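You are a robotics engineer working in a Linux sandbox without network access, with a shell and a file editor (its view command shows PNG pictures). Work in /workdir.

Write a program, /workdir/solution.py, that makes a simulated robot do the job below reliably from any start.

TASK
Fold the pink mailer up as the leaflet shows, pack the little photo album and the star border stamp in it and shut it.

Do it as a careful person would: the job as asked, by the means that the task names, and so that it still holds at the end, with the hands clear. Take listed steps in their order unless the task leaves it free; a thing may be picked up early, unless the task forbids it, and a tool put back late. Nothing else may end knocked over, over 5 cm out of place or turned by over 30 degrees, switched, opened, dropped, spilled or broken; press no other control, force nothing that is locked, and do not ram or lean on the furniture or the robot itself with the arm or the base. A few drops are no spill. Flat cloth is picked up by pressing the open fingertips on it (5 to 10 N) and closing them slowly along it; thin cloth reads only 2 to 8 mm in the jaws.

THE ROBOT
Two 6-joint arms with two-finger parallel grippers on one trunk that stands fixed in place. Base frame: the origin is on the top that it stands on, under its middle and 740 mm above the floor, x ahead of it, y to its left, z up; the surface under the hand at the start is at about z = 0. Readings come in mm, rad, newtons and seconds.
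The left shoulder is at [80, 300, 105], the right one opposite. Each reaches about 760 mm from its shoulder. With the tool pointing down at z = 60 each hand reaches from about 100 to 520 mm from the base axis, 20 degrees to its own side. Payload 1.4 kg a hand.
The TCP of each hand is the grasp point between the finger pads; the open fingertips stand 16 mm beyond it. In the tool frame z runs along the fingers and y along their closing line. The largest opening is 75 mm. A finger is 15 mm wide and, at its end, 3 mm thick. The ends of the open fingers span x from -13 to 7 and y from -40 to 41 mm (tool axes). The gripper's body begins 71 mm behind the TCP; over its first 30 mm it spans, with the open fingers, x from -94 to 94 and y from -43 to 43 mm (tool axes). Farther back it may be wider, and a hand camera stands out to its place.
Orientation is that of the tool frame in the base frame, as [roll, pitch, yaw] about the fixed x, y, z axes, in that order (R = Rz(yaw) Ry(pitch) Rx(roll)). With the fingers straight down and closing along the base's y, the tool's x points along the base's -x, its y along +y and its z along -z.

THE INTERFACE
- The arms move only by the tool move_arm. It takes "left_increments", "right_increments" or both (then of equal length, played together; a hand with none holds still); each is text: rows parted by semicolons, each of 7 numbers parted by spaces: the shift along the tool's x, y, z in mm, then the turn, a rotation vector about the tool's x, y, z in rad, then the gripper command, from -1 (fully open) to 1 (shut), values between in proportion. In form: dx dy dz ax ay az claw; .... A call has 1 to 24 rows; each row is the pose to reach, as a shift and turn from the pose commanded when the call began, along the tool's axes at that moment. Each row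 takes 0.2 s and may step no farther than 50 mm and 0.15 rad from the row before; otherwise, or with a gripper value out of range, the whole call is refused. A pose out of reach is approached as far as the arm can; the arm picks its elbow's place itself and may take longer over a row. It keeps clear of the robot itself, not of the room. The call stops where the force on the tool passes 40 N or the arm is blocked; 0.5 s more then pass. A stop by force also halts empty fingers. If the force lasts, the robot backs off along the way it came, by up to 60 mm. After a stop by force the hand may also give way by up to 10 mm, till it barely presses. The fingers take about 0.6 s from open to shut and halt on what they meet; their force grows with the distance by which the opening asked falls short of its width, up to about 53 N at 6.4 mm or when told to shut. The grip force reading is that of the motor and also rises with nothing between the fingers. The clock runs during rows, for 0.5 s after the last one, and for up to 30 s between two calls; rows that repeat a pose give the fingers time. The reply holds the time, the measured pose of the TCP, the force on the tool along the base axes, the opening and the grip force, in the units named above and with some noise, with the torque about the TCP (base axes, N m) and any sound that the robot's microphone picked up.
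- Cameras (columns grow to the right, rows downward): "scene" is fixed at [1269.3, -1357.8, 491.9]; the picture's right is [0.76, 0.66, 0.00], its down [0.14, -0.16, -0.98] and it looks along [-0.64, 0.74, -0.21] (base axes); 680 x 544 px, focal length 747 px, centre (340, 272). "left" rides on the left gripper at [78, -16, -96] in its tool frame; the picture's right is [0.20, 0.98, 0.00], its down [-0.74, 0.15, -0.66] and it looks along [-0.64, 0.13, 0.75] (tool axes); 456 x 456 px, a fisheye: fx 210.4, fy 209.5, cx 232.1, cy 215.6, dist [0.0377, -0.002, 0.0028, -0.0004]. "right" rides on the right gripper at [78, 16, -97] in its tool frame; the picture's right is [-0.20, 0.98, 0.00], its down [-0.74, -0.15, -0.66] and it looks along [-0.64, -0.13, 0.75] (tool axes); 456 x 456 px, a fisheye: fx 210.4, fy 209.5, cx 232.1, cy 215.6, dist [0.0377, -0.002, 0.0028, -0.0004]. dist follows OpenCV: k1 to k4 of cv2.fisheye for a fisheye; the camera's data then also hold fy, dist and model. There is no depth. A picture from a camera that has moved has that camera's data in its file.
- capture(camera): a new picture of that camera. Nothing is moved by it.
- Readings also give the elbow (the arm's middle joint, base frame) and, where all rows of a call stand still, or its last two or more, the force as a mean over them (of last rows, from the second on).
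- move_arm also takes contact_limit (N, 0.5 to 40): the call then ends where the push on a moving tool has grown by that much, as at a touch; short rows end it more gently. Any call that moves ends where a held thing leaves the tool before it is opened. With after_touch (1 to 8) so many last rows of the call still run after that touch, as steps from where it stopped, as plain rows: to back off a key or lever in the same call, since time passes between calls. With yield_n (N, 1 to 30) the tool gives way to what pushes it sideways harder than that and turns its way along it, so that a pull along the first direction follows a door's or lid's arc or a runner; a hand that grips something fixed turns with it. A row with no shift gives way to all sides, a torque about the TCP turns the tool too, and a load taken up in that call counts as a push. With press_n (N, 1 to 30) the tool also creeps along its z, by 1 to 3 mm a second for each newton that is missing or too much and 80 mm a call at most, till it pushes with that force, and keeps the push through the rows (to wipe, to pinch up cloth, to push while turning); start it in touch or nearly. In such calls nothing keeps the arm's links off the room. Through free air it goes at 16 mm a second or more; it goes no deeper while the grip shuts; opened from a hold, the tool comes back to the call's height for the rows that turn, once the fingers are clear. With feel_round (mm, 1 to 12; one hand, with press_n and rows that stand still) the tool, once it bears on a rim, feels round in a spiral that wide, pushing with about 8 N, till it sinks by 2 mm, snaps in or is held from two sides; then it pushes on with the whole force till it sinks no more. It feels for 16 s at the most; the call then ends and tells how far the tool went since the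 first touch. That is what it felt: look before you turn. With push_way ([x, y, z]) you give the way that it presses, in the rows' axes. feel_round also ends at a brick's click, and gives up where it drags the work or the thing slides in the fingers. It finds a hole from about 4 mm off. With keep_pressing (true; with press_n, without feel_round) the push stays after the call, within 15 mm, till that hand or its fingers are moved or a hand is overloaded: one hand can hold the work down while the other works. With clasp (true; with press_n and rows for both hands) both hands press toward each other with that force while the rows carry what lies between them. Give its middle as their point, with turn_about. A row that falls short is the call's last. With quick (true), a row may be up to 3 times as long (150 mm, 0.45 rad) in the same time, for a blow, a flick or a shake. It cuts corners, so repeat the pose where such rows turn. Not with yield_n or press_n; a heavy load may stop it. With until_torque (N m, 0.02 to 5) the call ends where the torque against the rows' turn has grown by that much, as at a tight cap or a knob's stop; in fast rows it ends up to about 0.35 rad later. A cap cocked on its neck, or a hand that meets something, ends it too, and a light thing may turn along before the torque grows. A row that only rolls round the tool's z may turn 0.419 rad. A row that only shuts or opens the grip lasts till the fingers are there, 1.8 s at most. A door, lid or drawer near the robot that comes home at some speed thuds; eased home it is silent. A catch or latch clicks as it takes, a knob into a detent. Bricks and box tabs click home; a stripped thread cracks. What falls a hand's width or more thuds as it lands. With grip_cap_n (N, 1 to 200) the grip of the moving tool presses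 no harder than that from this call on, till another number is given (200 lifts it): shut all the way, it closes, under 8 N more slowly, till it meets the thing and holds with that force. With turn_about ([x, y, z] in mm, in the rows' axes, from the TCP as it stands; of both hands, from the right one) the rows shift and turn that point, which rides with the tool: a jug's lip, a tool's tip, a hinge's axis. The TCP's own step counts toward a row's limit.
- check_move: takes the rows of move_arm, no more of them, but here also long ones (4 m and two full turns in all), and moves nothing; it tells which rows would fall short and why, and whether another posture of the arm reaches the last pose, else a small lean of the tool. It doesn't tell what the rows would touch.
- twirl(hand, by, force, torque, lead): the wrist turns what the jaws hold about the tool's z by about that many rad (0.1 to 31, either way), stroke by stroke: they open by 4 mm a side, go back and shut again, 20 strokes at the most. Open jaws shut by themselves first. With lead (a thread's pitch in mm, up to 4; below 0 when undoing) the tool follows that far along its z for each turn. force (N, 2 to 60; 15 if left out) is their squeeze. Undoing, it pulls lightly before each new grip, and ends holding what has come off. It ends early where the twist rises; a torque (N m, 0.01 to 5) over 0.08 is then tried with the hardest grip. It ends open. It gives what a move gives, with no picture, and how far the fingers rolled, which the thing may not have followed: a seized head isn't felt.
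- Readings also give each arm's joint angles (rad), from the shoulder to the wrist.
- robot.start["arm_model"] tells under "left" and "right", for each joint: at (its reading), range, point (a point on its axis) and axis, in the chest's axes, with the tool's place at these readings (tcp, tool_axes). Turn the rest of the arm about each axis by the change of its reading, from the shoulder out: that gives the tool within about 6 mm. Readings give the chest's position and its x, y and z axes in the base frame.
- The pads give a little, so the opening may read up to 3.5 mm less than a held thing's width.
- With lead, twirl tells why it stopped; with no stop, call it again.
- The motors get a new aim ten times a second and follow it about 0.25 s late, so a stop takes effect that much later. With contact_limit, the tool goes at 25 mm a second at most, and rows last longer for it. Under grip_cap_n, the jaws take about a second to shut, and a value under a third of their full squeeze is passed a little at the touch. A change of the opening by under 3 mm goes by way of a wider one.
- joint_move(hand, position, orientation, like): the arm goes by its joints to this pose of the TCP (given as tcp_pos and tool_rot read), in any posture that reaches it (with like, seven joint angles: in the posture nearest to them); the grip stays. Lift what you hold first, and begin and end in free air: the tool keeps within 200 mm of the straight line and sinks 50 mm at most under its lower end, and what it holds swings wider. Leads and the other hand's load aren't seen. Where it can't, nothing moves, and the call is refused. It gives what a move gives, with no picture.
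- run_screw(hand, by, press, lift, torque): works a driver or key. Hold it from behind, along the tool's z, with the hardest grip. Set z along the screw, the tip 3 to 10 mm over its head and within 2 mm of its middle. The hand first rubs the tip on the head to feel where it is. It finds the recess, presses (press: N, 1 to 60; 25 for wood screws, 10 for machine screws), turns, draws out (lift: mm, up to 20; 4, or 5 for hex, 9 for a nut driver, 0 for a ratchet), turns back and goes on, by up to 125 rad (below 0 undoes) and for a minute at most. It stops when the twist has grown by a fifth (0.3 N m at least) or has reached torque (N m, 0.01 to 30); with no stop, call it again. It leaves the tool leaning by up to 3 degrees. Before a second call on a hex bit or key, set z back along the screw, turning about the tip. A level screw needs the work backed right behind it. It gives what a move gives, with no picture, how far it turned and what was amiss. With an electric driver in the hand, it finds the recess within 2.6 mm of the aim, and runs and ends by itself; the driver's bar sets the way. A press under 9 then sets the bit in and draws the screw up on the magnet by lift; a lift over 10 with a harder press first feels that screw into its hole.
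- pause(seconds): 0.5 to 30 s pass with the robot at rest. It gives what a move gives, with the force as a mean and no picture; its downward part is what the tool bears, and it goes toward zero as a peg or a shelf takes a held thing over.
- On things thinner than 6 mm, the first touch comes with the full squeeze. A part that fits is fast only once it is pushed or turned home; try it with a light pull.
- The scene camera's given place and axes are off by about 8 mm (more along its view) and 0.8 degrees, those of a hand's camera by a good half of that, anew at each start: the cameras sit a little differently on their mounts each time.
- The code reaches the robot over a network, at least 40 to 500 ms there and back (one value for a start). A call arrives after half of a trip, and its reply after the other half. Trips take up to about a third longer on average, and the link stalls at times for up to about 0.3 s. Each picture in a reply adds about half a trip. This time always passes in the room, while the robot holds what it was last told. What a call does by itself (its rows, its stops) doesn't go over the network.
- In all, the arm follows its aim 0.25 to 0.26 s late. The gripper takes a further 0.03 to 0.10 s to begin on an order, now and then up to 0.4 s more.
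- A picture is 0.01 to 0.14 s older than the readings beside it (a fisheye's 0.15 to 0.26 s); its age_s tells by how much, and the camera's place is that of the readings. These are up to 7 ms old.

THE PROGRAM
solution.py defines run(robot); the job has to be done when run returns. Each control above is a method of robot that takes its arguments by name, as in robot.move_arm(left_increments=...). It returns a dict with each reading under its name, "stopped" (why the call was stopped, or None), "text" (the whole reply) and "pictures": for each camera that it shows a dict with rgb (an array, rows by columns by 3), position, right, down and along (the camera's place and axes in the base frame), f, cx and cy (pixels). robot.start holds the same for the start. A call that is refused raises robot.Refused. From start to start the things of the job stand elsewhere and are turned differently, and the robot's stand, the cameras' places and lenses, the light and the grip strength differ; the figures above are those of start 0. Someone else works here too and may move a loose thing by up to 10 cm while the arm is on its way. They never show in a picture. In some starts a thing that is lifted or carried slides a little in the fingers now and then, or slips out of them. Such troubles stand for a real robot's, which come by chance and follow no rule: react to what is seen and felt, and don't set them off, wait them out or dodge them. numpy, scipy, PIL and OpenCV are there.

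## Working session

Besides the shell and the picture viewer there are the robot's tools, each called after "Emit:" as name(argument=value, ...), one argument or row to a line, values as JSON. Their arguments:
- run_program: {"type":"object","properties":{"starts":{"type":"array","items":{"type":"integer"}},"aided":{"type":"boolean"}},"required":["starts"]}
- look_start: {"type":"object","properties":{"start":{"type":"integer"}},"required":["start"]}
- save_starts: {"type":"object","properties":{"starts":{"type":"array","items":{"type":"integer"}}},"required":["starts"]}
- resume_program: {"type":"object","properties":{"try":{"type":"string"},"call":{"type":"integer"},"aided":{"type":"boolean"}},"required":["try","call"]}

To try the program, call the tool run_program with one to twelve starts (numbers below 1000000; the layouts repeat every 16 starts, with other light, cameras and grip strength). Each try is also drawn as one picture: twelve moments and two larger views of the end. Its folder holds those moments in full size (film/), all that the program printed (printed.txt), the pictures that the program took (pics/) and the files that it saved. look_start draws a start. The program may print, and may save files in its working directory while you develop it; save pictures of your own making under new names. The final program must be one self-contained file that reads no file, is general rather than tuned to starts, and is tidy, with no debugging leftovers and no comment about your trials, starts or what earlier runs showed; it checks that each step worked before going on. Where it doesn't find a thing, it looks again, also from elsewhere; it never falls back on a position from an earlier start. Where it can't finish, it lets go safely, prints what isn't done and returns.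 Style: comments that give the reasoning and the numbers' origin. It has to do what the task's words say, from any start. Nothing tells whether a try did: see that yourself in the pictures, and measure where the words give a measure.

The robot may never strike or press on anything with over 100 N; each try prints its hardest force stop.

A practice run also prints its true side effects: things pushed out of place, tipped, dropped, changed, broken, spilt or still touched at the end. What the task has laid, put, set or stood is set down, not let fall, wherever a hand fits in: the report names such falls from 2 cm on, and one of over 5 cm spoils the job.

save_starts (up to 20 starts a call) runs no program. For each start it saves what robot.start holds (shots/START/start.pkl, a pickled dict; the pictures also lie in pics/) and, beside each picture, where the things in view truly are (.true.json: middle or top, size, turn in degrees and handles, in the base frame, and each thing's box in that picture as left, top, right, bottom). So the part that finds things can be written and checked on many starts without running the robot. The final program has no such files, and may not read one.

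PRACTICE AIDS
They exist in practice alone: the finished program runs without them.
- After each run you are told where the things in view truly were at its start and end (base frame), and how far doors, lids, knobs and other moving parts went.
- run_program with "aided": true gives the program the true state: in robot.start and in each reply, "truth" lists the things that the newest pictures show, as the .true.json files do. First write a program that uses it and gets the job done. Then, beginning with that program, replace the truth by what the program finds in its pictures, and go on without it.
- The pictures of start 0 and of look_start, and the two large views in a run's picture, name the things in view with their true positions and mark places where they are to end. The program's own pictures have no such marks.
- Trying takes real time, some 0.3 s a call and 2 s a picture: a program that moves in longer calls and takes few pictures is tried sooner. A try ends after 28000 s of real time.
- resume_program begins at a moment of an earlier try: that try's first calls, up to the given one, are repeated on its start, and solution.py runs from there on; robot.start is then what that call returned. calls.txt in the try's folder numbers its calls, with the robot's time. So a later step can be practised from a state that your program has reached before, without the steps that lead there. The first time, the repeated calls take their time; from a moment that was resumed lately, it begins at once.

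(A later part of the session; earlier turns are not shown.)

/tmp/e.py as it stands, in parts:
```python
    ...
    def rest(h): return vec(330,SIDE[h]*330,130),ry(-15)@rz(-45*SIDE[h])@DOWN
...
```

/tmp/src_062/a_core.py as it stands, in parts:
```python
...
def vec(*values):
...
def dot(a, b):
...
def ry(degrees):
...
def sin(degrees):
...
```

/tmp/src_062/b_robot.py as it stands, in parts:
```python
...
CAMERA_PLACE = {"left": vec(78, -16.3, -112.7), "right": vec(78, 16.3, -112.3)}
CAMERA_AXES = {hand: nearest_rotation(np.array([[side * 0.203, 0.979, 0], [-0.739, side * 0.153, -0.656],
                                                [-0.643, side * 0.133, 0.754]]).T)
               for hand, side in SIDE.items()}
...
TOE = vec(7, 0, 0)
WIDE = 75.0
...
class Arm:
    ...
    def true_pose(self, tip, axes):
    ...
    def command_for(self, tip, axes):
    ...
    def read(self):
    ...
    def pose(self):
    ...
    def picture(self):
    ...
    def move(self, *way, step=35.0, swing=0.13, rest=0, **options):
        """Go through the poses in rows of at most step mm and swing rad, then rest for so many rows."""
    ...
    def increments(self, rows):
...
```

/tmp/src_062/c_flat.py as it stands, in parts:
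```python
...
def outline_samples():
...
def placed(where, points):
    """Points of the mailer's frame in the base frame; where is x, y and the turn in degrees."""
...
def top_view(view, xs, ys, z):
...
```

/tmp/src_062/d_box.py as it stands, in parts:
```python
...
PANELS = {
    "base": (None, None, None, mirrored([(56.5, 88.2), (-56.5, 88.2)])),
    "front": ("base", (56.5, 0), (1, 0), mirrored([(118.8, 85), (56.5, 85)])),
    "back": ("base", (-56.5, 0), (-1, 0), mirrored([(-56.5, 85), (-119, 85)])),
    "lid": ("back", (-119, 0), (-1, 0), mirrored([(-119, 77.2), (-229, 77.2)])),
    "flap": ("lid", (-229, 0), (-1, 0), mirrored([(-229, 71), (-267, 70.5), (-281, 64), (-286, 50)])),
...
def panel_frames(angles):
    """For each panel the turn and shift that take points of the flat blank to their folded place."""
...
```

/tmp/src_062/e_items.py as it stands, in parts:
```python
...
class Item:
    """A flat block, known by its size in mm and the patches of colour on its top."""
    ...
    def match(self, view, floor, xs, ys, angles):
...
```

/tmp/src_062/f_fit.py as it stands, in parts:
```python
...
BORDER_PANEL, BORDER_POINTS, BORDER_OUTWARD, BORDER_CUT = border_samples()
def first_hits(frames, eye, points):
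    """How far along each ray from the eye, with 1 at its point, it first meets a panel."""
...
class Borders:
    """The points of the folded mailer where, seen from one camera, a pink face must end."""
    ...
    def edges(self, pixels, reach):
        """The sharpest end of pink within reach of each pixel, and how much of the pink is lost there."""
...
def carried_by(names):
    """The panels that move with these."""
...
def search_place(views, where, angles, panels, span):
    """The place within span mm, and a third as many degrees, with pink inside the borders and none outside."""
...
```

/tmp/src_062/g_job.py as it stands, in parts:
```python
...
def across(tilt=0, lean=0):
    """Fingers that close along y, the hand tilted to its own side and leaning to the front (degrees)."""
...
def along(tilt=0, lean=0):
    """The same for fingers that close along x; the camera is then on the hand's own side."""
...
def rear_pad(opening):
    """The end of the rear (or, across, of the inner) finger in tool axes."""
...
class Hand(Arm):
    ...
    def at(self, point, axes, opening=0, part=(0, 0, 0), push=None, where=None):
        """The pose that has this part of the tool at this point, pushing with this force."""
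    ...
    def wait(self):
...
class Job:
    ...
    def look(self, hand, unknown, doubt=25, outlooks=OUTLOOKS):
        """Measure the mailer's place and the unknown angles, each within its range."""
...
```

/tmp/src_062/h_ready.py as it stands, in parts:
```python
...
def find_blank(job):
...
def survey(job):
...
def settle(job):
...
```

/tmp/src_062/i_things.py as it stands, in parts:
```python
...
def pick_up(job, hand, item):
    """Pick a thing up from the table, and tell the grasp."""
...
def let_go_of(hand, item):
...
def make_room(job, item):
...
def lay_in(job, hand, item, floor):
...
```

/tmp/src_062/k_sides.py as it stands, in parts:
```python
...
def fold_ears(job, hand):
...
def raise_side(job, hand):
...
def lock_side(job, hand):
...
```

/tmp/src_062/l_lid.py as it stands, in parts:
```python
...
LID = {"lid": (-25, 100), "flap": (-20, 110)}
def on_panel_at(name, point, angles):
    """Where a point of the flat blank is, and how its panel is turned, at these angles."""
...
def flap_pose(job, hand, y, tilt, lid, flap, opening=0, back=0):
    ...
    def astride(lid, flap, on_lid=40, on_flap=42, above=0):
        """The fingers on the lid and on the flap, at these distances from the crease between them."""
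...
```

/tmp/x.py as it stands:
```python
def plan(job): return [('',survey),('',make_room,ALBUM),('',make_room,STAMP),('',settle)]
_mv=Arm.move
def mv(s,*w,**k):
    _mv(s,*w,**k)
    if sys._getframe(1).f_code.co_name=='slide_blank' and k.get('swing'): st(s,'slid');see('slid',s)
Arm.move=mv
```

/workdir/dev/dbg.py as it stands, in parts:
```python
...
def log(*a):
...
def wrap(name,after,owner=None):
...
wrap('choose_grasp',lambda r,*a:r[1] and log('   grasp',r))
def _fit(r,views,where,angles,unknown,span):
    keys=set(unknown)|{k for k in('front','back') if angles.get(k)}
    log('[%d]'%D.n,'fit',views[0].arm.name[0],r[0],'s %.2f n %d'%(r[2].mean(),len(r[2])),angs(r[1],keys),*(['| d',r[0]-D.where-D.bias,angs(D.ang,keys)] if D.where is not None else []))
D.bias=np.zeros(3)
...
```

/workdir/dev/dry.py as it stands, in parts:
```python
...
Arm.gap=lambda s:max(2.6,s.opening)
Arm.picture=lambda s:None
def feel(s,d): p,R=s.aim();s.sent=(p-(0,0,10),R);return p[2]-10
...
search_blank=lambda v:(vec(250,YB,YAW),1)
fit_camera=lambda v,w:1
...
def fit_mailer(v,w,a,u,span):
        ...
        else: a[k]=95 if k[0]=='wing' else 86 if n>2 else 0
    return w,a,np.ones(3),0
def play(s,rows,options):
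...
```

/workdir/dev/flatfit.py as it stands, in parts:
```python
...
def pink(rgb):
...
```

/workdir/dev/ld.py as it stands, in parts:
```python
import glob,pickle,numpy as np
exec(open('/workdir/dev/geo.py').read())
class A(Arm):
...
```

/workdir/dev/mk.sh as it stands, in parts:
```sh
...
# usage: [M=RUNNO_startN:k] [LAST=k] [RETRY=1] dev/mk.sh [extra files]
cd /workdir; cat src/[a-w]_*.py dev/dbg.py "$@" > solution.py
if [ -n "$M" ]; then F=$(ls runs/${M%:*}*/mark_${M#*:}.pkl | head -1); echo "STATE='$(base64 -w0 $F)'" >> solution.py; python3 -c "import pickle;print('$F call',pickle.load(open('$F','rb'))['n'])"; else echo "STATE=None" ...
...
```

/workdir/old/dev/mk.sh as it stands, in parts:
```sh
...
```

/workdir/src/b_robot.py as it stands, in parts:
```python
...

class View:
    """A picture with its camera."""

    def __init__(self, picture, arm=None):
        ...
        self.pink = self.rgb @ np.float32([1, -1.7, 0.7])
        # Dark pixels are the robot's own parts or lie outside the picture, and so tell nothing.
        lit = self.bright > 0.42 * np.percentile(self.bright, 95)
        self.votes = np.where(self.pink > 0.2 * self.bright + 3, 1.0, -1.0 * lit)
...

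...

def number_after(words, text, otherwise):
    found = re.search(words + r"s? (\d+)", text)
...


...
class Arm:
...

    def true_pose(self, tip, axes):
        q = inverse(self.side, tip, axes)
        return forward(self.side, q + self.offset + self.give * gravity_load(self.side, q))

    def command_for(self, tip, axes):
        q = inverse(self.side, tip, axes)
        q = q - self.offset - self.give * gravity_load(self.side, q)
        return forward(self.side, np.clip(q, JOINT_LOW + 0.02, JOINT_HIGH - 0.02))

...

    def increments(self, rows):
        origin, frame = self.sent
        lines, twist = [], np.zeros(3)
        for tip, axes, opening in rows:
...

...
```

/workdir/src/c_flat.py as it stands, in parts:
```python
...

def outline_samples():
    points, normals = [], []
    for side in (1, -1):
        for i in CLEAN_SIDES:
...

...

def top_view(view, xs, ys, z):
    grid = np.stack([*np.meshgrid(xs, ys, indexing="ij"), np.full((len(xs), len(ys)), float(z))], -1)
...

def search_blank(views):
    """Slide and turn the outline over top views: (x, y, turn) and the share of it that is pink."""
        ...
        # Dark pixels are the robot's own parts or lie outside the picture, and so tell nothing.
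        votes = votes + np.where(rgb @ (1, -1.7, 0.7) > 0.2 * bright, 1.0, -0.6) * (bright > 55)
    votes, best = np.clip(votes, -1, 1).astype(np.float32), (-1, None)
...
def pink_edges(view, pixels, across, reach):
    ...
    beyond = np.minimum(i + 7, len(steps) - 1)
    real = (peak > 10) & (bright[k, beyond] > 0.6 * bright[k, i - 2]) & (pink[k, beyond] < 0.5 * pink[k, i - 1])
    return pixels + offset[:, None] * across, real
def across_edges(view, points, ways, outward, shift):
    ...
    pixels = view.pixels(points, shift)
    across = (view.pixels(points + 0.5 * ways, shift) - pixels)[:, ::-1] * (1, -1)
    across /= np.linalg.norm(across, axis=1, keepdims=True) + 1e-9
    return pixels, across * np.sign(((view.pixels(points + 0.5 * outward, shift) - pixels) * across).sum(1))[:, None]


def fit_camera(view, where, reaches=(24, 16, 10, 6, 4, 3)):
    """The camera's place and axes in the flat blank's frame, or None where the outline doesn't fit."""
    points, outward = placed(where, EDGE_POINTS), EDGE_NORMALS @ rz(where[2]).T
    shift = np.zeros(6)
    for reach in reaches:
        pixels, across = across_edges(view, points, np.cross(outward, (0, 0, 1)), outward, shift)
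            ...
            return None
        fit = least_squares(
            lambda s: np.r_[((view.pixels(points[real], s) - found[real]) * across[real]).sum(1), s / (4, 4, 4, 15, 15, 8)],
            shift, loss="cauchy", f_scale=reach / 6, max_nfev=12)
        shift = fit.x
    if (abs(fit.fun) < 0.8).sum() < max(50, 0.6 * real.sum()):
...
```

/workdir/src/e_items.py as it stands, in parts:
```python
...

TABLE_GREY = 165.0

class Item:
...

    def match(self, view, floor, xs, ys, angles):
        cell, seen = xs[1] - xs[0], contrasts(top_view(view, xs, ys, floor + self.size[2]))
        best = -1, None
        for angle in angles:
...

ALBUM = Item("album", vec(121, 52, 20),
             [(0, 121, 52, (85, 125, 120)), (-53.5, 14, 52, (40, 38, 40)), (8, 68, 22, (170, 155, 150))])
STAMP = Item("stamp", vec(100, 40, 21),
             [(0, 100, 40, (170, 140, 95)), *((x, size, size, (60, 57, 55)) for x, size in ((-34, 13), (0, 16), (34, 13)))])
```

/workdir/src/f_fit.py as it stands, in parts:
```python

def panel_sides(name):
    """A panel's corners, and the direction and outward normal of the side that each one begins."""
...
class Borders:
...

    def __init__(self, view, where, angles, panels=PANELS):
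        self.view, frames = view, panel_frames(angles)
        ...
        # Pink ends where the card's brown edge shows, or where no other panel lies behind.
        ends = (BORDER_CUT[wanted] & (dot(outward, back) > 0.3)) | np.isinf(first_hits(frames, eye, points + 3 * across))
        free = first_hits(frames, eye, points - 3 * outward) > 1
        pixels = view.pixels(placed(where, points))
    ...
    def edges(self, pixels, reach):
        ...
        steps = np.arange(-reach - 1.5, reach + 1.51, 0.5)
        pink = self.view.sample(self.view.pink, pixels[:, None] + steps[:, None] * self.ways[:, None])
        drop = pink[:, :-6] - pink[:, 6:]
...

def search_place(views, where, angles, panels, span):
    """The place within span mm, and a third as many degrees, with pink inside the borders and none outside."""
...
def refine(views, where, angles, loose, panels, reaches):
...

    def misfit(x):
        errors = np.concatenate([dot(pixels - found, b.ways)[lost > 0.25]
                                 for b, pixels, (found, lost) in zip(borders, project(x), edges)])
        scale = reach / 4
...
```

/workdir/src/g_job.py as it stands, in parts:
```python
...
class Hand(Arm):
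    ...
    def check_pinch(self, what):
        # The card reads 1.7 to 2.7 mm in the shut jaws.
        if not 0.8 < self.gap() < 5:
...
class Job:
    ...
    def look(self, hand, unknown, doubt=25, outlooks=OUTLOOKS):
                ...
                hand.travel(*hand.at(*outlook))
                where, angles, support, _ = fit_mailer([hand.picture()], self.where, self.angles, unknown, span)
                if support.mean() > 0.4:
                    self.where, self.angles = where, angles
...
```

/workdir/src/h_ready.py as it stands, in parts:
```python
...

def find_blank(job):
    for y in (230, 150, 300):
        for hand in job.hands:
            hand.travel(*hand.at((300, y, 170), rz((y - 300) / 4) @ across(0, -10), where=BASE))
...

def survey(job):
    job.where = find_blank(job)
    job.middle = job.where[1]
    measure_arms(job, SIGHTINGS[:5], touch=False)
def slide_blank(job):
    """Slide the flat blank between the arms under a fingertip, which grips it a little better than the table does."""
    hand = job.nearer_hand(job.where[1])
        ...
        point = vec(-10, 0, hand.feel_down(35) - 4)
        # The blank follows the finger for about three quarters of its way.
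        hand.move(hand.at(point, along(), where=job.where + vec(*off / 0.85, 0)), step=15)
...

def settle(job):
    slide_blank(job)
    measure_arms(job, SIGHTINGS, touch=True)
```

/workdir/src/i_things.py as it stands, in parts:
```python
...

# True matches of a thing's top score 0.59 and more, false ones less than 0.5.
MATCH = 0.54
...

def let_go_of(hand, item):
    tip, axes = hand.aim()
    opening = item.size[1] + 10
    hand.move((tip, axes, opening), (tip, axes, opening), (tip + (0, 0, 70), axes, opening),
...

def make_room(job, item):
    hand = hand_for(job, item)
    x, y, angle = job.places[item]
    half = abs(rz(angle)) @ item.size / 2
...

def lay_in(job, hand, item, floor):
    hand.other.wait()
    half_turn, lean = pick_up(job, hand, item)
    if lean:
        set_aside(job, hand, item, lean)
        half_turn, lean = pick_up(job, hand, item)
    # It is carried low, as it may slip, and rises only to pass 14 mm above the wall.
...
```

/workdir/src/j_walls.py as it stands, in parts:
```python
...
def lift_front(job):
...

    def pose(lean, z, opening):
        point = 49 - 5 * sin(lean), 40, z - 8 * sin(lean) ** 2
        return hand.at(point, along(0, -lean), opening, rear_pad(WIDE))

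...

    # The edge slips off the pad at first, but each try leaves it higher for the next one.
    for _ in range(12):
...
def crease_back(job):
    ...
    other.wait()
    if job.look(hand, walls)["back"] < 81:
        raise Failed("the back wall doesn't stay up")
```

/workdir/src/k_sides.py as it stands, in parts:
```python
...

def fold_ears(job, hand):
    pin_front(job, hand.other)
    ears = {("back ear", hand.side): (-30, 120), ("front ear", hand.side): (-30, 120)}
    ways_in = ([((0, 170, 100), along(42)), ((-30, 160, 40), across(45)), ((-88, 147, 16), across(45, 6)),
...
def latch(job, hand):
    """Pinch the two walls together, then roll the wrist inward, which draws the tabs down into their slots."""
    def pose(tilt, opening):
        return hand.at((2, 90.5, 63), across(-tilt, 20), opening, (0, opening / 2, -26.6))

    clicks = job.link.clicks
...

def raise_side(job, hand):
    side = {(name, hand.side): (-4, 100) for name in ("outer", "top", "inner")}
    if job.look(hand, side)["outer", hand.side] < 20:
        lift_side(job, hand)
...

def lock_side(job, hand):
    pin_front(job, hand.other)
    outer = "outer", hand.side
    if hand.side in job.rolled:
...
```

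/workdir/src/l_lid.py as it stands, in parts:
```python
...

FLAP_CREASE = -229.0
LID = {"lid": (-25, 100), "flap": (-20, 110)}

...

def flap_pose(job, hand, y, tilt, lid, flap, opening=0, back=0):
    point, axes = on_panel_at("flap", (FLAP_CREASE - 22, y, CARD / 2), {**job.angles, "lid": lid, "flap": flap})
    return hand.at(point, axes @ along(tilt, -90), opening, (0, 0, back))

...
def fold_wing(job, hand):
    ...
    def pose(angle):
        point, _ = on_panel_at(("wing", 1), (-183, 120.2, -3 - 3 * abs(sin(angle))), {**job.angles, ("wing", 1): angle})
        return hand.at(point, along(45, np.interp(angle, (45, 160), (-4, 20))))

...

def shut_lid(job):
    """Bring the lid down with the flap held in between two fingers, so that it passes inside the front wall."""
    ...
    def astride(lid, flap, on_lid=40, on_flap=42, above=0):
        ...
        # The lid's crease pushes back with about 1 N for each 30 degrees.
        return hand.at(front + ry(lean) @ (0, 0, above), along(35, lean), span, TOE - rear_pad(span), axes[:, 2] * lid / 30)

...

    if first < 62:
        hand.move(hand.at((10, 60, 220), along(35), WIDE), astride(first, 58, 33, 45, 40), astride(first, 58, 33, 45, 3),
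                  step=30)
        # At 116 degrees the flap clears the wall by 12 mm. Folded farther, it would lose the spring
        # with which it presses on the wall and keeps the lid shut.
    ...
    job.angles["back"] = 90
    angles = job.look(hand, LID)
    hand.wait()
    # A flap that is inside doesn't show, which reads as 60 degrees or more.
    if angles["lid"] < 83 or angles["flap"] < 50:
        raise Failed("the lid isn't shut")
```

```bash
cd /workdir && cat > dev/ed.py <<'E'
def sub(f,a,b,n=1):
    f=f if '/' in f else __import__('glob').glob('/workdir/src/%s*.py'%f)[0]
    s=open(f).read()
    if a not in s or (n and s.count(a)!=1): print('!!! NOT DONE',s.count(a),f,a[:70]);return
    open(f,'w').write(s.replace(a,b))
def between(f,a,b,new):
    f=__import__('glob').glob('/workdir/src/%s*.py'%f)[0];s=open(f).read();i=s.index(a);j=s.index(b,i) if b else len(s);open(f,'w').write(s[:i]+new+s[j:])
E
python3 - <<'E'
exec(open('dev/ed.py').read())
between('b','class View','def number_after','''# ---------------------------------------------------------------- pictures and moves

# Pink has more red than its green and blue call for; white, grey, wood and tan have not.
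PINK = np.float32([1, -1.7, 0.7])


class View:
    """A hand camera's picture, with the place and axes at which that camera truly is."""

    def __init__(self, picture, arm):
        self.lens, self.arm = picture, arm
        self.rgb = cv2.GaussianBlur(np.asarray(picture["rgb"], np.float32), (0, 0), 0.6)
        self.bright = self.rgb.mean(2)
        self.pink = self.rgb @ PINK
        # Dark pixels are the robot's own parts or lie outside the picture, and so tell nothing.
        lit = self.bright > 0.42 * np.percentile(self.bright, 95)
        self.votes = np.where(self.pink > 0.2 * self.bright + 3, 1.0, -1.0 * lit)
        camera = nearest_rotation(np.stack([picture[key] for key in ("right", "down", "along")], 1))
        axes = camera @ CAMERA_AXES[arm.name].T
        self.read = vec(*picture["position"]) - axes @ CAMERA_PLACE[arm.name], axes
        tip, axes = arm.true_pose(*self.read)
        self.place, self.axes = tip + axes @ arm.camera_place, axes @ arm.camera_axes

    def shifted(self, shift):
        """The camera's place and axes, moved by three angles and three lengths."""
        if shift is None:
            return self.place, self.axes
        return self.place + shift[3:], turn(np.radians(shift[:3])) @ self.axes

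    def pixels(self, points, shift=None):
        """Where points show, by OpenCV's fisheye model."""
        (place, axes), lens = self.shifted(shift), self.lens
        x, y, z = np.moveaxis((points - place) @ axes, -1, 0)
        aside = np.hypot(x, y) + 1e-9
        angle = np.arctan2(aside, z)
        scale = angle * np.polyval([*lens["dist"][::-1], 1], angle ** 2) / aside
        return np.stack([lens["cx"] + lens["f"] * scale * x, lens["cy"] + lens["fy"] * scale * y], -1)

    def from_above(self, xs, ys, z):
        """The picture as a top view of the plane at this height."""
        grid = np.stack([*np.meshgrid(xs, ys, indexing="ij"), np.full((len(xs), len(ys)), float(z))], -1)
        pixels = self.pixels(grid).astype(np.float32)
        return cv2.remap(self.rgb, pixels[..., 0], pixels[..., 1], cv2.INTER_LINEAR)


def sample(layer, pixels):
    return map_coordinates(layer, [pixels[..., 1], pixels[..., 0]], order=1)


''')
between('c','def top_view','def search_blank','')
sub('c','top_view(view, xs','view.from_above(xs');sub('c','view.sample(','sample(',0);sub('c','rgb @ (1, -1.7, 0.7)','rgb @ PINK')
sub('c',"""        # Dark pixels are the robot's own parts or lie outside the picture, and so tell nothing.
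""","""        # What isn't pink counts for less, as a thing on the blank may hide it; dark cells are out of view.
""")
sub('e','top_view(view, xs','view.from_above(xs')
sub('f','self.view.sample(','sample(',0)
sub('b','''    def true_pose(self, tip, axes):
''','''    def true_pose(self, tip, axes):
        """Where the fingertip truly is at a pose that was read or commanded."""
''')
sub('b','''    def command_for(self, tip, axes):
''','''    def command_for(self, tip, axes):
        """The reverse of true_pose, kept just inside the joints' ranges."""
''')
sub('b','''    def increments(self, rows):
''','''    def increments(self, rows):
        """Commanded poses as the rows of move_arm."""
''')
sub('c','''def outline_samples():
''','''def outline_samples():
    """Points every 3 mm along the clean sides, less the thumb notch and the tabs, and their outward normals."""
''')
sub('c','''    real = (peak > 10)''','''    # A dark finger in front of the blank ends the pink too, but isn't its edge.
    real = (peak > 10)''')
sub('c','''        fit = least_squares(
            lambda s: np.r_[((view.pixels(points[real], s) - found[real]) * across[real]).sum(1), s / (4, 4, 4, 15, 15, 8)],
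            shift, loss="cauchy", f_scale=reach / 6, max_nfev=12)
''','''        fit = least_squares(misfit, shift, loss="cauchy", f_scale=reach / 6, max_nfev=12)
''')
sub('c','''    shift = np.zeros(6)
    for reach in reaches:''','''
    def misfit(shift):
        # The readings may be off by some degrees and by a centimetre or more.
        return np.r_[dot(view.pixels(points, shift) - found, across)[real], shift / (4, 4, 4, 15, 15, 8)]

    shift = np.zeros(6)
    for reach in (24, 16, 10, 6, 4, 3):''')
sub('c','def fit_camera(view, where, reaches=(24, 16, 10, 6, 4, 3)):','def fit_camera(view, where):')
sub('c','''    across = (view.pixels(points + 0.5 * ways, shift) - pixels)[:, ::-1] * (1, -1)
    across /= np.linalg.norm(across, axis=1, keepdims=True) + 1e-9
    return pixels, across * np.sign(((view.pixels(points + 0.5 * outward, shift) - pixels) * across).sum(1))[:, None]''','''    across = unit(view.pixels(points + 0.5 * ways, shift) - pixels)[:, ::-1] * (1, -1)
    return pixels, across * np.sign(dot(view.pixels(points + 0.5 * outward, shift) - pixels, across))[:, None]''')
sub('c','''    def misfit(x):
        for arm, errors''','''    def misfit(x):
        """Each error in units of what its measurement is good for: mm, degrees or pixels."""
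        for arm, errors''')
sub('e','''TABLE_GREY = 165.0''','''# Only contrasts are compared, so any light grey stands for the table.
TABLE_GREY = 165.0''')
sub('e','''    def match(self, view, floor, xs, ys, angles):
''','''    def match(self, view, floor, xs, ys, angles):
        """The best correlation on this grid and its place, for the thing lying at the height of floor."""
''')
sub('e','''ALBUM = Item("album", vec(121, 52, 20),''','''# Sizes and colours are measured on top views: a teal album with spine and label, a wooden stamp with stars.
ALBUM = Item("album", vec(121, 52, 20),''')
sub('e','''             [(0, 100, 40, (170, 140, 95)), *((x, size, size, (60, 57, 55)) for x, size in ((-34, 13), (0, 16), (34, 13)))])''',
'''             [(0, 100, 40, (170, 140, 95)),
              *((x, size, size, (60, 57, 55)) for x, size in ((-34, 13), (0, 16), (34, 13)))])''')
sub('f','''def panel_sides(name):''','''# ---------------------------------------------------------------- measuring the mailer in a picture

def panel_sides(name):''')
sub('f','''        ends = (BORDER_CUT[wanted] & (dot(outward, back) > 0.3)) | np.isinf(first_hits(frames, eye, points + 3 * across))
''','''        brown = BORDER_CUT[wanted] & (dot(outward, back) > 0.3)
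        ends = brown | np.isinf(first_hits(frames, eye, points + 3 * across))
''')
sub('f','def __init__(self, view, where, angles, panels=PANELS):','def __init__(self, view, where, angles, panels):')
between('f','def search_place',None,'''def search_place(view, where, angles, panels, span):
    """The place within span mm, and a third as many degrees, with pink inside the borders and none outside."""
    shifts = np.linspace(-span, span, 13)
    shifts = np.stack(np.meshgrid(shifts, shifts, [0]), -1).reshape(-1, 1, 3)
    turns = where[2] + np.linspace(-span, span, 9) / 3
    scores = np.zeros((len(turns), len(shifts)))
    borders = Borders(view, where, angles, panels)
    points = borders.points(panel_frames(angles))
    for i, angle in enumerate(turns):
        for offset in span * vec(-0.2, -0.1, 0.1, 0.2):
            pixels = view.pixels(placed((*where[:2], angle), points + offset * borders.across) + shifts)
            scores[i] -= np.sign(offset) * sample(view.votes, pixels).sum(1)
    i, j = np.unravel_index(scores.argmax(), scores.shape)
    return vec(*(where[:2] + shifts[j, 0, :2]), turns[i])


def search_angle(view, where, angles, name, low, high, panels):
    """The angle of a crease at which most of these panels' borders are borne out."""
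    def score(angle):
        return Borders(view, where, {**angles, name: angle}, panels).support().clip(-0.5).sum()

    # The lid's far edge moves by several pixels for each degree.
    step = 1 if "lid" in carried_by([name]) else 2
    return float(max(np.arange(low, high + step, step), key=score))


def refine(view, where, angles, loose, panels, reaches):
    """Fit the place, the loose angles and a small shift of the camera to the edges; also gives the mean support."""
    start = np.r_[where, [angles.get(name, 0) for name in loose], np.zeros(6)]
    # What is known beforehand, in mm and degrees for one pixel of misfit.
    spread = np.r_[10, 10, 5, [3] * len(loose), 0.06, 0.06, 0.06, 0.25, 0.25, 0.2]

    def unpack(x):
        return x[:3], {**angles, **dict(zip(loose, x[3:]))}

    def project(x):
        return view.pixels(placed(x, borders.points(panel_frames(unpack(x)[1]))), x[-6:])

    def misfit(x):
        errors, scale = dot(project(x) - found, borders.ways)[lost > 0.25], reach / 4
        return np.r_[np.sign(errors) * scale * np.sqrt(np.log1p((errors / scale) ** 2)), (x - start) / spread]

    x = start
    for reach in reaches:
        borders = Borders(view, *unpack(x), panels)
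        found, lost = borders.edges(project(x), reach)
        x = least_squares(misfit, x, max_nfev=6).x
    support = borders.support(project(x))
    # A few points that happen to fit are no mailer.
    return (*unpack(x), support.sum() / max(len(support), 60))


def fit_mailer(view, where, angles, unknown, span):
    """The mailer's place, angles and support; unknown gives the range for those angles that have to be searched."""
    panels = set(PANELS) - carried_by(unknown)
    # A raised front or back wall may sag at any time, till a side wall holds it.
    held = 90 in (angles.get(("inner", 1)), angles.get(("inner", -1)))
    loose = [name for name in PANELS if name in unknown or name in ("front", "back") and angles.get(name) and not held]
    while span > 15:
        where, span = search_place(view, where, angles, panels, span), span / 2.5
    where, angles, _ = refine(view, where, angles, [name for name in loose if name in panels], panels, (8, 4))
    left = list(unknown)
    while left:
        name = left.pop(0)
        angles[name] = search_angle(view, where, angles, name, *unknown[name], carried_by([name]) - carried_by(left))
    return refine(view, where, angles, loose, PANELS, (5, 3))
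''')
sub('g','''                where, angles, support, _ = fit_mailer([hand.picture()], self.where, self.angles, unknown, span)
                if support.mean() > 0.4:''','''                where, angles, support = fit_mailer(hand.picture(), self.where, self.angles, unknown, span)
                # At 0.4, seven in ten of the borders' points lie on an end of the pink.
                if support > 0.4:''')
sub('g',"# The card reads 1.7 to 2.7 mm in the shut jaws.","# The pads give a little, so the 3 mm card reads less than that.")
sub('h','''def find_blank(job):
''','''def find_blank(job):
    """Look down with both hands, and from other places if less than a third of the blank shows."""
''')
sub('h','''def survey(job):
''','''def survey(job):
    """Find the blank, and calibrate the arms well enough to pick things up."""
''')
sub('h','''which grips it a little better than''','''which grips it better than''')
sub('h',"# The blank follows the finger for about three quarters of its way.","# The finger creeps on the card, so it goes a little farther than the blank has to.")
sub('h','''def settle(job):
''','''def settle(job):
    """Bring the blank to the working place, and calibrate the arms in the postures of the work."""
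''')
sub('i',"# True matches of a thing's top score 0.59 and more, false ones less than 0.5.","# It takes a thing's own shape and colours to correlate this well; shadows and other things don't.")
sub('i','''def make_room(job, item):
''','''def make_room(job, item):
    """Move a thing that lies in the way of the folding."""
''')
sub('i','''def let_go_of(hand, item):
''','''def let_go_of(hand, item):
    """Open by only 5 mm a side, which fits inside the mailer, and go straight up."""
''')
sub('i','''def lay_in(job, hand, item, floor):
    hand.other.wait()
    half_turn, lean = pick_up(job, hand, item)
    if lean:''','''def lay_in(job, hand, item, floor):
    """Pick a thing up, carry it over the side wall and set it down in the mailer."""
    hand.other.wait()
    half_turn, lean = pick_up(job, hand, item)
    # A leaning hand doesn't fit between the walls, so the thing is taken anew where the hand can be upright.
    if lean:''')
sub('j',"# The edge slips off the pad at first, but each try leaves it higher for the next one.","# The edge may slip off the pad, but the crease keeps some of each lift for the next one.")
sub('j','''    def pose(lean, z, opening):
        point = 49''','''    def pose(lean, z, opening):
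        # With the rear finger at x = 49, the front one of the open hand stands 5 mm beyond the wall's edge.
        point = 49''')
sub('j','''    if job.look(hand, walls)["back"] < 81:''','''    # Any lower, and its ears would stand in the way of the inner walls.
    if job.look(hand, walls)["back"] < 81:''')
sub('k','''def fold_ears(job, hand):
''','''def fold_ears(job, hand):
    """Sweep the back ear and then the front ear of this side flat against its wall, to crease it."""
''')
sub('k','''def raise_side(job, hand):
''','''def raise_side(job, hand):
    """Stand the flat side upright with a finger under its end."""
''')
sub('k','''def lock_side(job, hand):
''','''def lock_side(job, hand):
    """Raise a side, roll its inner wall over the ears, and click the tabs home."""
''')
sub('k','''    def pose(tilt, opening):
        return hand.at((2, 90.5, 63)''','''    def pose(tilt, opening):
        # The outer pad rests on the wall's top edge, with the fingertips 27 mm down the walls.
        return hand.at((2, 90.5, 63)''')
sub('l','''FLAP_CREASE = -229.0
LID''','''FLAP_CREASE = PANELS["flap"][1][0]
# All the angles at which the lid and its flap can rest.
LID''')
sub('l','''def flap_pose(job, hand, y, tilt, lid, flap, opening=0, back=0):
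''','''def flap_pose(job, hand, y, tilt, lid, flap, opening=0, back=0):
    """The fingers on both faces of the flap, 22 mm from its crease."""
''')
sub('l','''        point, _ = on_panel_at(("wing", 1), (-183, 120.2, -3 - 3 * abs(sin(angle))), {**job.angles, ("wing", 1): angle})
''','''        # The fingertip is behind the middle of the wing, 10 mm in from its edge.
        flat = -183, 120.2, -3 - 3 * abs(sin(angle))
        point, _ = on_panel_at(("wing", 1), flat, {**job.angles, ("wing", 1): angle})
''')
sub('l','''    if first < 62:
        hand.move(hand.at((10, 60, 220), along(35), WIDE), astride(first, 58, 33, 45, 40), astride(first, 58, 33, 45, 3),
                  step=30)
''','''    # From 62 degrees on, the flap's edge is below the front wall's, and only the press is left to do.
    if first < 62:
        hand.move(hand.at((10, 60, 220), along(35), WIDE), *[astride(first, 58, 33, 45, above) for above in (40, 3)],
                  step=30)
''')
sub('l','''        return hand.at(front + ry(lean) @ (0, 0, above), along(35, lean), span, TOE - rear_pad(span), axes[:, 2] * lid / 30)''','''        push = axes[:, 2] * lid / 30
        return hand.at(front + ry(lean) @ (0, 0, above), along(35, lean), span, TOE - rear_pad(span), push)''')
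sub('dev/dbg.py',"views[0].arm.name[0],r[0],'s %.2f n %d'%(r[2].mean(),len(r[2]))","views.arm.name[0],r[0],'s %.2f'%r[2]")
sub('dev/dry.py','return w,a,np.ones(3),0','return w,a,1')
E
awk 'length>120{print FILENAME": "FNR": "length}' src/*.py; grep -h "fit.* L=[89]" runs/058*/log.txt | cut -c1-150; cat > /tmp/t.py <<'E'
exec(open('/workdir/dev/ld.py').read())
import glob
for r in sorted(glob.glob('/workdir/runs/058_start[34][2-7]'))[1:4]:
    f=sorted(glob.glob(r+'/v*r.png'))[-1][:-5];v,d=load(f);w,a=d['prior'];a['back']=90
    o=fit_mailer(v,w,a,LID,25);print(f,o[0],o[1]['lid'],o[1]['flap'],o[2])
f=sorted(glob.glob(r+'/v*r.png'))[2][:-5];v,d=load(f);print(fit_camera(v,d['prior'][0])[0],search_blank([v]))
E
python3 /tmp/t.py
```

```text
[491] fit r [296.8  -6.6 -17.8] s 0.76 n 170 B=90 f=70 F=89 L=84 | d [ 3.  -1.1 -1.4] B=91 f=88 F=86 L=91
[555] fit r [277.5   4.5 -18.9] s 0.86 n 173 B=90 f=64 F=89 L=86 | d [ 2.4 -0.1 -0.8] B=91 f=88 F=88 L=91
[447] fit r [271.1  -0.3 -16.8] s 0.79 n 218 B=90 f=86 F=89 L=91 | d [ 2.8  0.3 -0.3] B=91 f=88 F=89 L=92
[499] fit r [267.8   4.1 -16.8] s 0.79 n 172 B=90 f=66 F=88 L=85 | d [ 4.4 -0.6 -0.6] B=91 f=88 F=87 L=91
[459] fit r [266.6   0.5 -16.6] s 0.76 n 224 B=90 f=86 F=88 L=90 | d [ 1.6  1.2 -0.2] B=91 f=88 F=87 L=92
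[506] fit r [268.   -0.8 -17.7] s 0.80 n 195 B=90 f=70 F=88 L=88 | d [ 2.3  0.5 -0.7] B=91 f=88 F=87 L=91
/workdir/runs/058_start34/v491 [296.8  -6.6 -17.8] 83.93178720077435 70.0 0.7595101672060349
/workdir/runs/058_start35/v555 [277.5   4.5 -18.9] 85.59893874545298 64.0 0.8553986116103989
/workdir/runs/058_start36/v251 [311.2   0.7  -2. ] 0.9522044045843182 1.5234536189364565 0.7202022482647149
[  23.  -361.3  178.9] (array([275., 235.,   0.]), np.float32(0.46456257))
```

```bash
cd /workdir && python3 - <<'E'
exec(open('dev/ed.py').read())
sub('l','''def shut_lid(job):''','''def lid_ajar(job, hand):
    """How far the lid's front stands above the side walls, seen by a camera at their height of 66 mm."""
    hand.move(hand.at((0, 150, 110), along(35)), hand.at((0, 135, 42), along(45)), rest=2)
    view = hand.picture()
    hand.move(hand.at((0, 160, 110), along(35)))
    heights = np.arange(56, 120)
    pixels = view.pixels(placed(job.where, [(44, 80 * hand.side, z) for z in heights]))
    return heights[(sample(view.votes, pixels) > 0).sum() - 1] - 66


def shut_lid(job):''')
sub('l','''    angles = job.look(hand, LID)
    hand.wait()
    # A flap that is inside doesn't show, which reads as 60 degrees or more.
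    if angles["lid"] < 83 or angles["flap"] < 50:
        raise Failed("the lid isn't shut")''','''    angles = job.look(hand, LID)
    # From above, the last ten degrees don't show, and a flap that is inside reads as 60 degrees or more.
    if angles["lid"] < 78 or angles["flap"] < 50 or lid_ajar(job, hand) > 3:
        raise Failed("the lid isn't shut")
    hand.wait()''')
sub('l','heights[(sample(view.votes, pixels) > 0).sum() - 1] - 66','heights[0] + (sample(view.votes, pixels) > 0).sum() - 66.5')
sub('dev/dbg.py',"def _fit(","wrap('lid_ajar',lambda r,*a:log('ajar',r))\ndef _fit(")
sub('dev/dry.py',"Arm.picture=lambda s:None","class V: votes=np.zeros((9,9));pixels=lambda s,p:p[:,:2]*0\nArm.picture=lambda s:V()")
E
W=390 MAST=38 python3 dev/dry.py 0 0 shut_lid; echo "D.trace=[]" > dev/x.py; RETRY=1 dev/mk.sh dev/x.py
```

```text
== blank 0.0 0.0
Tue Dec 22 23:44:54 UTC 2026
```

Emit:
run_program(
  starts=[36,33,38,39,40,41,44,46,47,48],
)

```text
start 36: the program ran to its end; ended at 953 s after 510 calls; force stops 1, the hardest at 40 N; side effects: none; picture: runs/063_start36/film.png
truly, at the start (base frame, mm): pink mailer middle [256.0, 240.0, 2.0], turned 93.0 degrees; little photo album middle [266.0, -198.0, 10.0], turned 48.0 degrees; pink mailer inside top [252.0, 240.0, 3.0], turned 93.0 degrees; star border stamp middle [156.0, 486.0, 11.0], turned 178.0 degrees; pink mailer front wall middle [343.0, 245.0, 2.0], turned to 0.0 degrees (shut 90.0, open 0.0); pink mailer right front ear middle [336.0, 355.0, 2.0], turned to -0.0 degrees (shut 90.0, open 0.0); pink mailer right outer wall middle [248.0, 360.0, 2.0], turned to -0.0 degrees (shut 90.0, open 0.0); pink mailer left front ear middle [349.0, 135.0, 2.0], turned to -0.0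 degrees (shut 90.0, open 0.0); pink mailer right wall top middle [246.0, 394.0, 2.0], turned to 0.0 degrees (shut 90.0, open 0.0); pink mailer right inner wall middle [244.0, 429.0, 2.0], turned to 0.0 degrees (shut 90.0, open 0.0); pink mailer left outer wall middle [263.0, 120.0, 2.0], turned to -0.0 degrees (shut 90.0, open 0.0); pink mailer back wall middle [168.0, 235.0, 2.0], turned to -0.0 degrees (shut 90.0, open 0.0); pink mailer right back ear middle [163.0, 344.0, 2.0], turned to 0.0 degrees (shut 90.0, open 0.0); pink mailer left wall top middle [265.0, 85.0, 2.0], turned to 0.0 degrees (shut 90.0, open 0.0); pink mailer left inner wall middle [267.0, 51.0, 2.0], turned to 0.0 degrees (shut 90.0, open 0.0); pink mailer left back ear middle [176.0, 125.0, 2.0], turned to 0.0 degrees (shut 90.0, open 0.0)
truly, at the end (base frame, mm): pink mailer middle [258.0, -3.0, 2.0], turned 73.0 degrees; little photo album middle [258.0, 0.0, 13.0], turned 72.0 degrees; star border stamp middle [257.0, -2.0, 34.0], turned 73.0 degrees; pink mailer right wall top middle [283.0, 79.0, 65.0], turned to 90.5 degrees (shut 90.0, open 0.0); pink mailer left wall top middle [232.0, -84.0, 65.0], turned to 88.1 degrees (shut 90.0, open 0.0); pink mailer right outer wall middle [284.0, 82.0, 33.0], turned to 89.6 degrees (shut 90.0, open 0.0); pink mailer left front ear middle [264.0, -94.0, 33.0], turned to 89.5 degrees (shut 90.0, open 0.0); pink mailer right lid wing middle [279.0, 69.0, 39.0], turned to 95.3 degrees (shut 90.0, open 0.0); pink mailer left outer wall middle [231.0, -87.0, 33.0], turned to 89.6 degrees (shut 90.0, open 0.0); pink mailer left inner wall middle [233.0, -80.0, 34.0], turned to 91.2 degrees (shut 90.0, open 0.0); pink mailer left lid wing middle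 [234.0, -75.0, 39.0], turned to 93.2 degrees (shut 90.0, open 0.0); pink mailer lid middle [257.0, -2.0, 62.0], turned to 91.2 degrees (shut 90.0, open 0.0); pink mailer front wall middle [313.0, -20.0, 33.0], turned to 87.4 degrees (shut 90.0, open 0.0); pink mailer tuck flap middle [309.0, -19.0, 32.0], turned to 88.4 degrees (shut 90.0, open 0.0); pink mailer back wall middle [204.0, 14.0, 33.0], turned to 91.2 degrees (shut 90.0, open 0.0)
truly, parts that move: pink mailer front wall turns from 90 (shut) to 0 (open) degrees: 0 at the start, -6.1 to 107.1 on the way, 87.4 at the end; pink mailer right front ear turns from 90 (shut) to 0 (open) degrees: -0 at the start, -0 to 148.6 on the way, 89.5 at the end; pink mailer right outer wall turns from 90 (shut) to 0 (open) degrees: -0 at the start, -0 to 90.4 on the way, 89.6 at the end; pink mailer left front ear turns from 90 (shut) to 0 (open) degrees: -0 at the start, -0 to 149.8 on the way, 89.5 at the end; pink mailer right wall top turns from 90 (shut) to 0 (open) degrees: 0 at the start, -0.3 to 99.1 on the way, 90.5 at the end; pink mailer right inner wall turns from 90 (shut) to 0 (open) degrees: 0 at the start, 0 to 110.3 on the way, 88.8 at the end; pink mailer left outer wall turns from 90 (shut) to 0 (open) degrees: -0 at the start, -1.6 to 90.4 on the way, 89.6 at the end; pink mailer back wall turns from 90 (shut) to 0 (open) degrees: -0 at the start, -0 to 150.1 on the way, 91.2 at the end
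Trouble: a move was stopped in row 5 (left hand): the force on the tool passed its limit at 40 N (the readings are from after the stop).
Trouble: the album isn't between the fingers.

start 33: the program ran to its end; ended at 989 s after 510 calls; force stops 0; side effects: none; picture: runs/063_start33/film.png
truly, at the start (base frame, mm): pink mailer middle [255.0, -159.0, 2.0], turned 79.0 degrees; little photo album middle [223.0, -599.0, 10.0], turned 69.0 degrees; pink mailer inside top [251.0, -158.0, 3.0], turned 79.0 degrees; star border stamp middle [173.0, 73.0, 11.0], turned 14.0 degrees; pink mailer left front ear middle [318.0, -284.0, 2.0], turned to -0.0 degrees (shut 90.0, open 0.0); pink mailer front wall middle [341.0, -176.0, 2.0], turned to 0.0 degrees (shut 90.0, open 0.0); pink mailer left outer wall middle [231.0, -276.0, 2.0], turned to -0.0 degrees (shut 90.0, open 0.0); pink mailer left wall top middle [224.0, -310.0, 2.0], turned to 0.0 degrees (shut 90.0, open 0.0); pink mailer left inner wall middle [218.0, -344.0, 2.0], turned to 0.0 degrees (shut 90.0, open 0.0); pink mailer right front ear middle [362.0, -68.0, 2.0], turned to -0.0 degrees (shut 90.0, open 0.0); pink mailer left back ear middle [148.0, -249.0, 2.0], turned to 0.0 degrees (shut 90.0, open 0.0); pink mailer back wall middle [169.0, -141.0, 2.0], turned to -0.0 degrees (shut 90.0, open 0.0); pink mailer right outer wall middle [279.0, -41.0, 2.0], turned to -0.0 degrees (shut 90.0, open 0.0); pink mailer right inner wall middle [292.0, 27.0, 2.0], turned to 0.0 degrees (shut 90.0, open 0.0); pink mailer right wall top middle [286.0, -7.0, 2.0], turned to 0.0 degrees (shut 90.0, open 0.0); pink mailer right back ear middle [192.0, -34.0, 2.0], turned to 0.0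 degrees (shut 90.0, open 0.0)
truly, at the end (base frame, mm): pink mailer middle [253.0, 6.0, 2.0], turned 74.0 degrees; little photo album middle [249.0, 5.0, 13.0], turned -106.0 degrees; star border stamp middle [253.0, 6.0, 34.0], turned -106.0 degrees; pink mailer right wall top middle [276.0, 88.0, 65.0], turned to 85.9 degrees (shut 90.0, open 0.0); pink mailer right outer wall middle [277.0, 91.0, 33.0], turned to 89.6 degrees (shut 90.0, open 0.0); pink mailer left wall top middle [231.0, -77.0, 65.0], turned to 85.8 degrees (shut 90.0, open 0.0); pink mailer right inner wall middle [275.0, 84.0, 34.0], turned to 93.5 degrees (shut 90.0, open 0.0); pink mailer right lid wing middle [273.0, 78.0, 39.0], turned to 94.1 degrees (shut 90.0, open 0.0); pink mailer left outer wall middle [230.0, -80.0, 33.0], turned to 89.6 degrees (shut 90.0, open 0.0); pink mailer left inner wall middle [232.0, -73.0, 34.0], turned to 93.5 degrees (shut 90.0, open 0.0); pink mailer left lid wing middle [232.0, -67.0, 39.0], turned to 94.5 degrees (shut 90.0, open 0.0); pink mailer lid middle [253.0, 6.0, 62.0], turned to 91.2 degrees (shut 90.0, open 0.0); pink mailer front wall middle [309.0, -10.0, 33.0], turned to 87.4 degrees (shut 90.0, open 0.0); pink mailer tuck flap middle [305.0, -9.0, 32.0], turned to 88.4 degrees (shut 90.0, open 0.0); pink mailer back wall middle [200.0, 21.0, 33.0], turned to 91.2 degrees (shut 90.0, open 0.0)
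truly, parts that move: pink mailer left front ear turns from 90 (shut) to 0 (open) degrees: -0 at the start, -0 to 149.6 on the way, 89.5 at the end; pink mailer front wall turns from 90 (shut) to 0 (open) degrees: 0 at the start, -4.7 to 108.2 on the way, 87.4 at the end; pink mailer left outer wall turns from 90 (shut) to 0 (open) degrees: -0 at the start, -1.5 to 90.4 on the way, 89.6 at the end; pink mailer left wall top turns from 90 (shut) to 0 (open) degrees: 0 at the start, -0.1 to 98.9 on the way, 85.8 at the end; pink mailer left inner wall turns from 90 (shut) to 0 (open) degrees: 0 at the start, 0 to 112.3 on the way, 93.5 at the end; pink mailer right front ear turns from 90 (shut) to 0 (open) degrees: -0 at the start, -0 to 148.8 on the way, 89.5 at the end; pink mailer left back ear turns from 90 (shut) to 0 (open) degrees: 0 at the start, -36.1 to 147.9 on the way, 89.5 at the end; pink mailer back wall turns from 90 (shut) to 0 (open) degrees: -0 at the start, -0 to 150.1 on the way, 91.2 at the end
Trouble: the stamp isn't between the fingers.

start 38: the program ran to its end; ended at 834 s after 434 calls; force stops 0; side effects: none; picture: runs/063_start38/film.png
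truly, at the start (base frame, mm): pink mailer middle [246.0, -171.0, 2.0], turned 80.0 degrees; little photo album middle [334.0, -546.0, 10.0], turned -24.0 degrees; pink mailer inside top [242.0, -171.0, 3.0], turned 80.0 degrees; star border stamp middle [223.0, 124.0, 11.0], turned -39.0 degrees; pink mailer left inner wall middle [214.0, -358.0, 2.0], turned to 0.0 degrees (shut 90.0, open 0.0); pink mailer left wall top middle [220.0, -324.0, 2.0], turned to 0.0 degrees (shut 90.0, open 0.0); pink mailer left outer wall middle [226.0, -289.0, 2.0], turned to -0.0 degrees (shut 90.0, open 0.0); pink mailer left back ear middle [142.0, -265.0, 2.0], turned to 0.0 degrees (shut 90.0, open 0.0); pink mailer left front ear middle [313.0, -294.0, 2.0], turned to -0.0 degrees (shut 90.0, open 0.0); pink mailer right inner wall middle [279.0, 15.0, 2.0], turned to 0.0 degrees (shut 90.0, open 0.0); pink mailer left lid wing middle [57.0, -240.0, 2.0], turned to 0.0 degrees (shut 90.0, open 0.0); pink mailer right wall top middle [273.0, -19.0, 2.0], turned to 0.0 degrees (shut 90.0, open 0.0); pink mailer right outer wall middle [267.0, -53.0, 2.0], turned to -0.0 degrees (shut 90.0, open 0.0); pink mailer right front ear middle [350.0, -78.0, 2.0], turned to -0.0 degrees (shut 90.0, open 0.0); pink mailer back wall middle [159.0, -156.0, 2.0], turned to -0.0 degrees (shut 90.0, open 0.0); pink mailer front wall middle [332.0, -186.0, 2.0], turned to 0.0 degrees (shut 90.0, open 0.0)
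truly, at the end (base frame, mm): pink mailer middle [274.0, 4.0, 2.0], turned 91.0 degrees; little photo album middle [270.0, 8.0, 13.0], turned 91.0 degrees; star border stamp middle [257.0, 388.0, 11.0], turned 5.0 degrees; pink mailer left lid wing middle [213.0, -98.0, 120.0], turned to 1.1 degrees (shut 90.0, open 0.0); pink mailer right lid wing middle [209.0, 103.0, 120.0], turned to 0.2 degrees (shut 90.0, open 0.0); pink mailer right wall top middle [272.0, 89.0, 65.0], turned to 87.8 degrees (shut 90.0, open 0.0); pink mailer left wall top middle [275.0, -82.0, 65.0], turned to 85.5 degrees (shut 90.0, open 0.0); pink mailer right outer wall middle [272.0, 92.0, 33.0], turned to 89.5 degrees (shut 90.0, open 0.0); pink mailer left outer wall middle [275.0, -85.0, 33.0], turned to 89.6 degrees (shut 90.0, open 0.0); pink mailer right inner wall middle [272.0, 85.0, 34.0], turned to 91.5 degrees (shut 90.0, open 0.0); pink mailer left inner wall middle [275.0, -78.0, 34.0], turned to 93.8 degrees (shut 90.0, open 0.0); pink mailer right back ear middle [239.0, 88.0, 33.0], turned to 89.5 degrees (shut 90.0, open 0.0); pink mailer left back ear middle [242.0, -82.0, 33.0], turned to 89.5 degrees (shut 90.0, open 0.0); pink mailer lid middle [211.0, 2.0, 119.0], turned to 0.0 degrees (shut 90.0, open 0.0); pink mailer tuck flap middle [206.0, 2.0, 202.0], turned to 0.0 degrees (shut 90.0, open 0.0); pink mailer front wall middle [331.0, 5.0, 33.0], turned to 88.3 degrees (shut 90.0, open 0.0)
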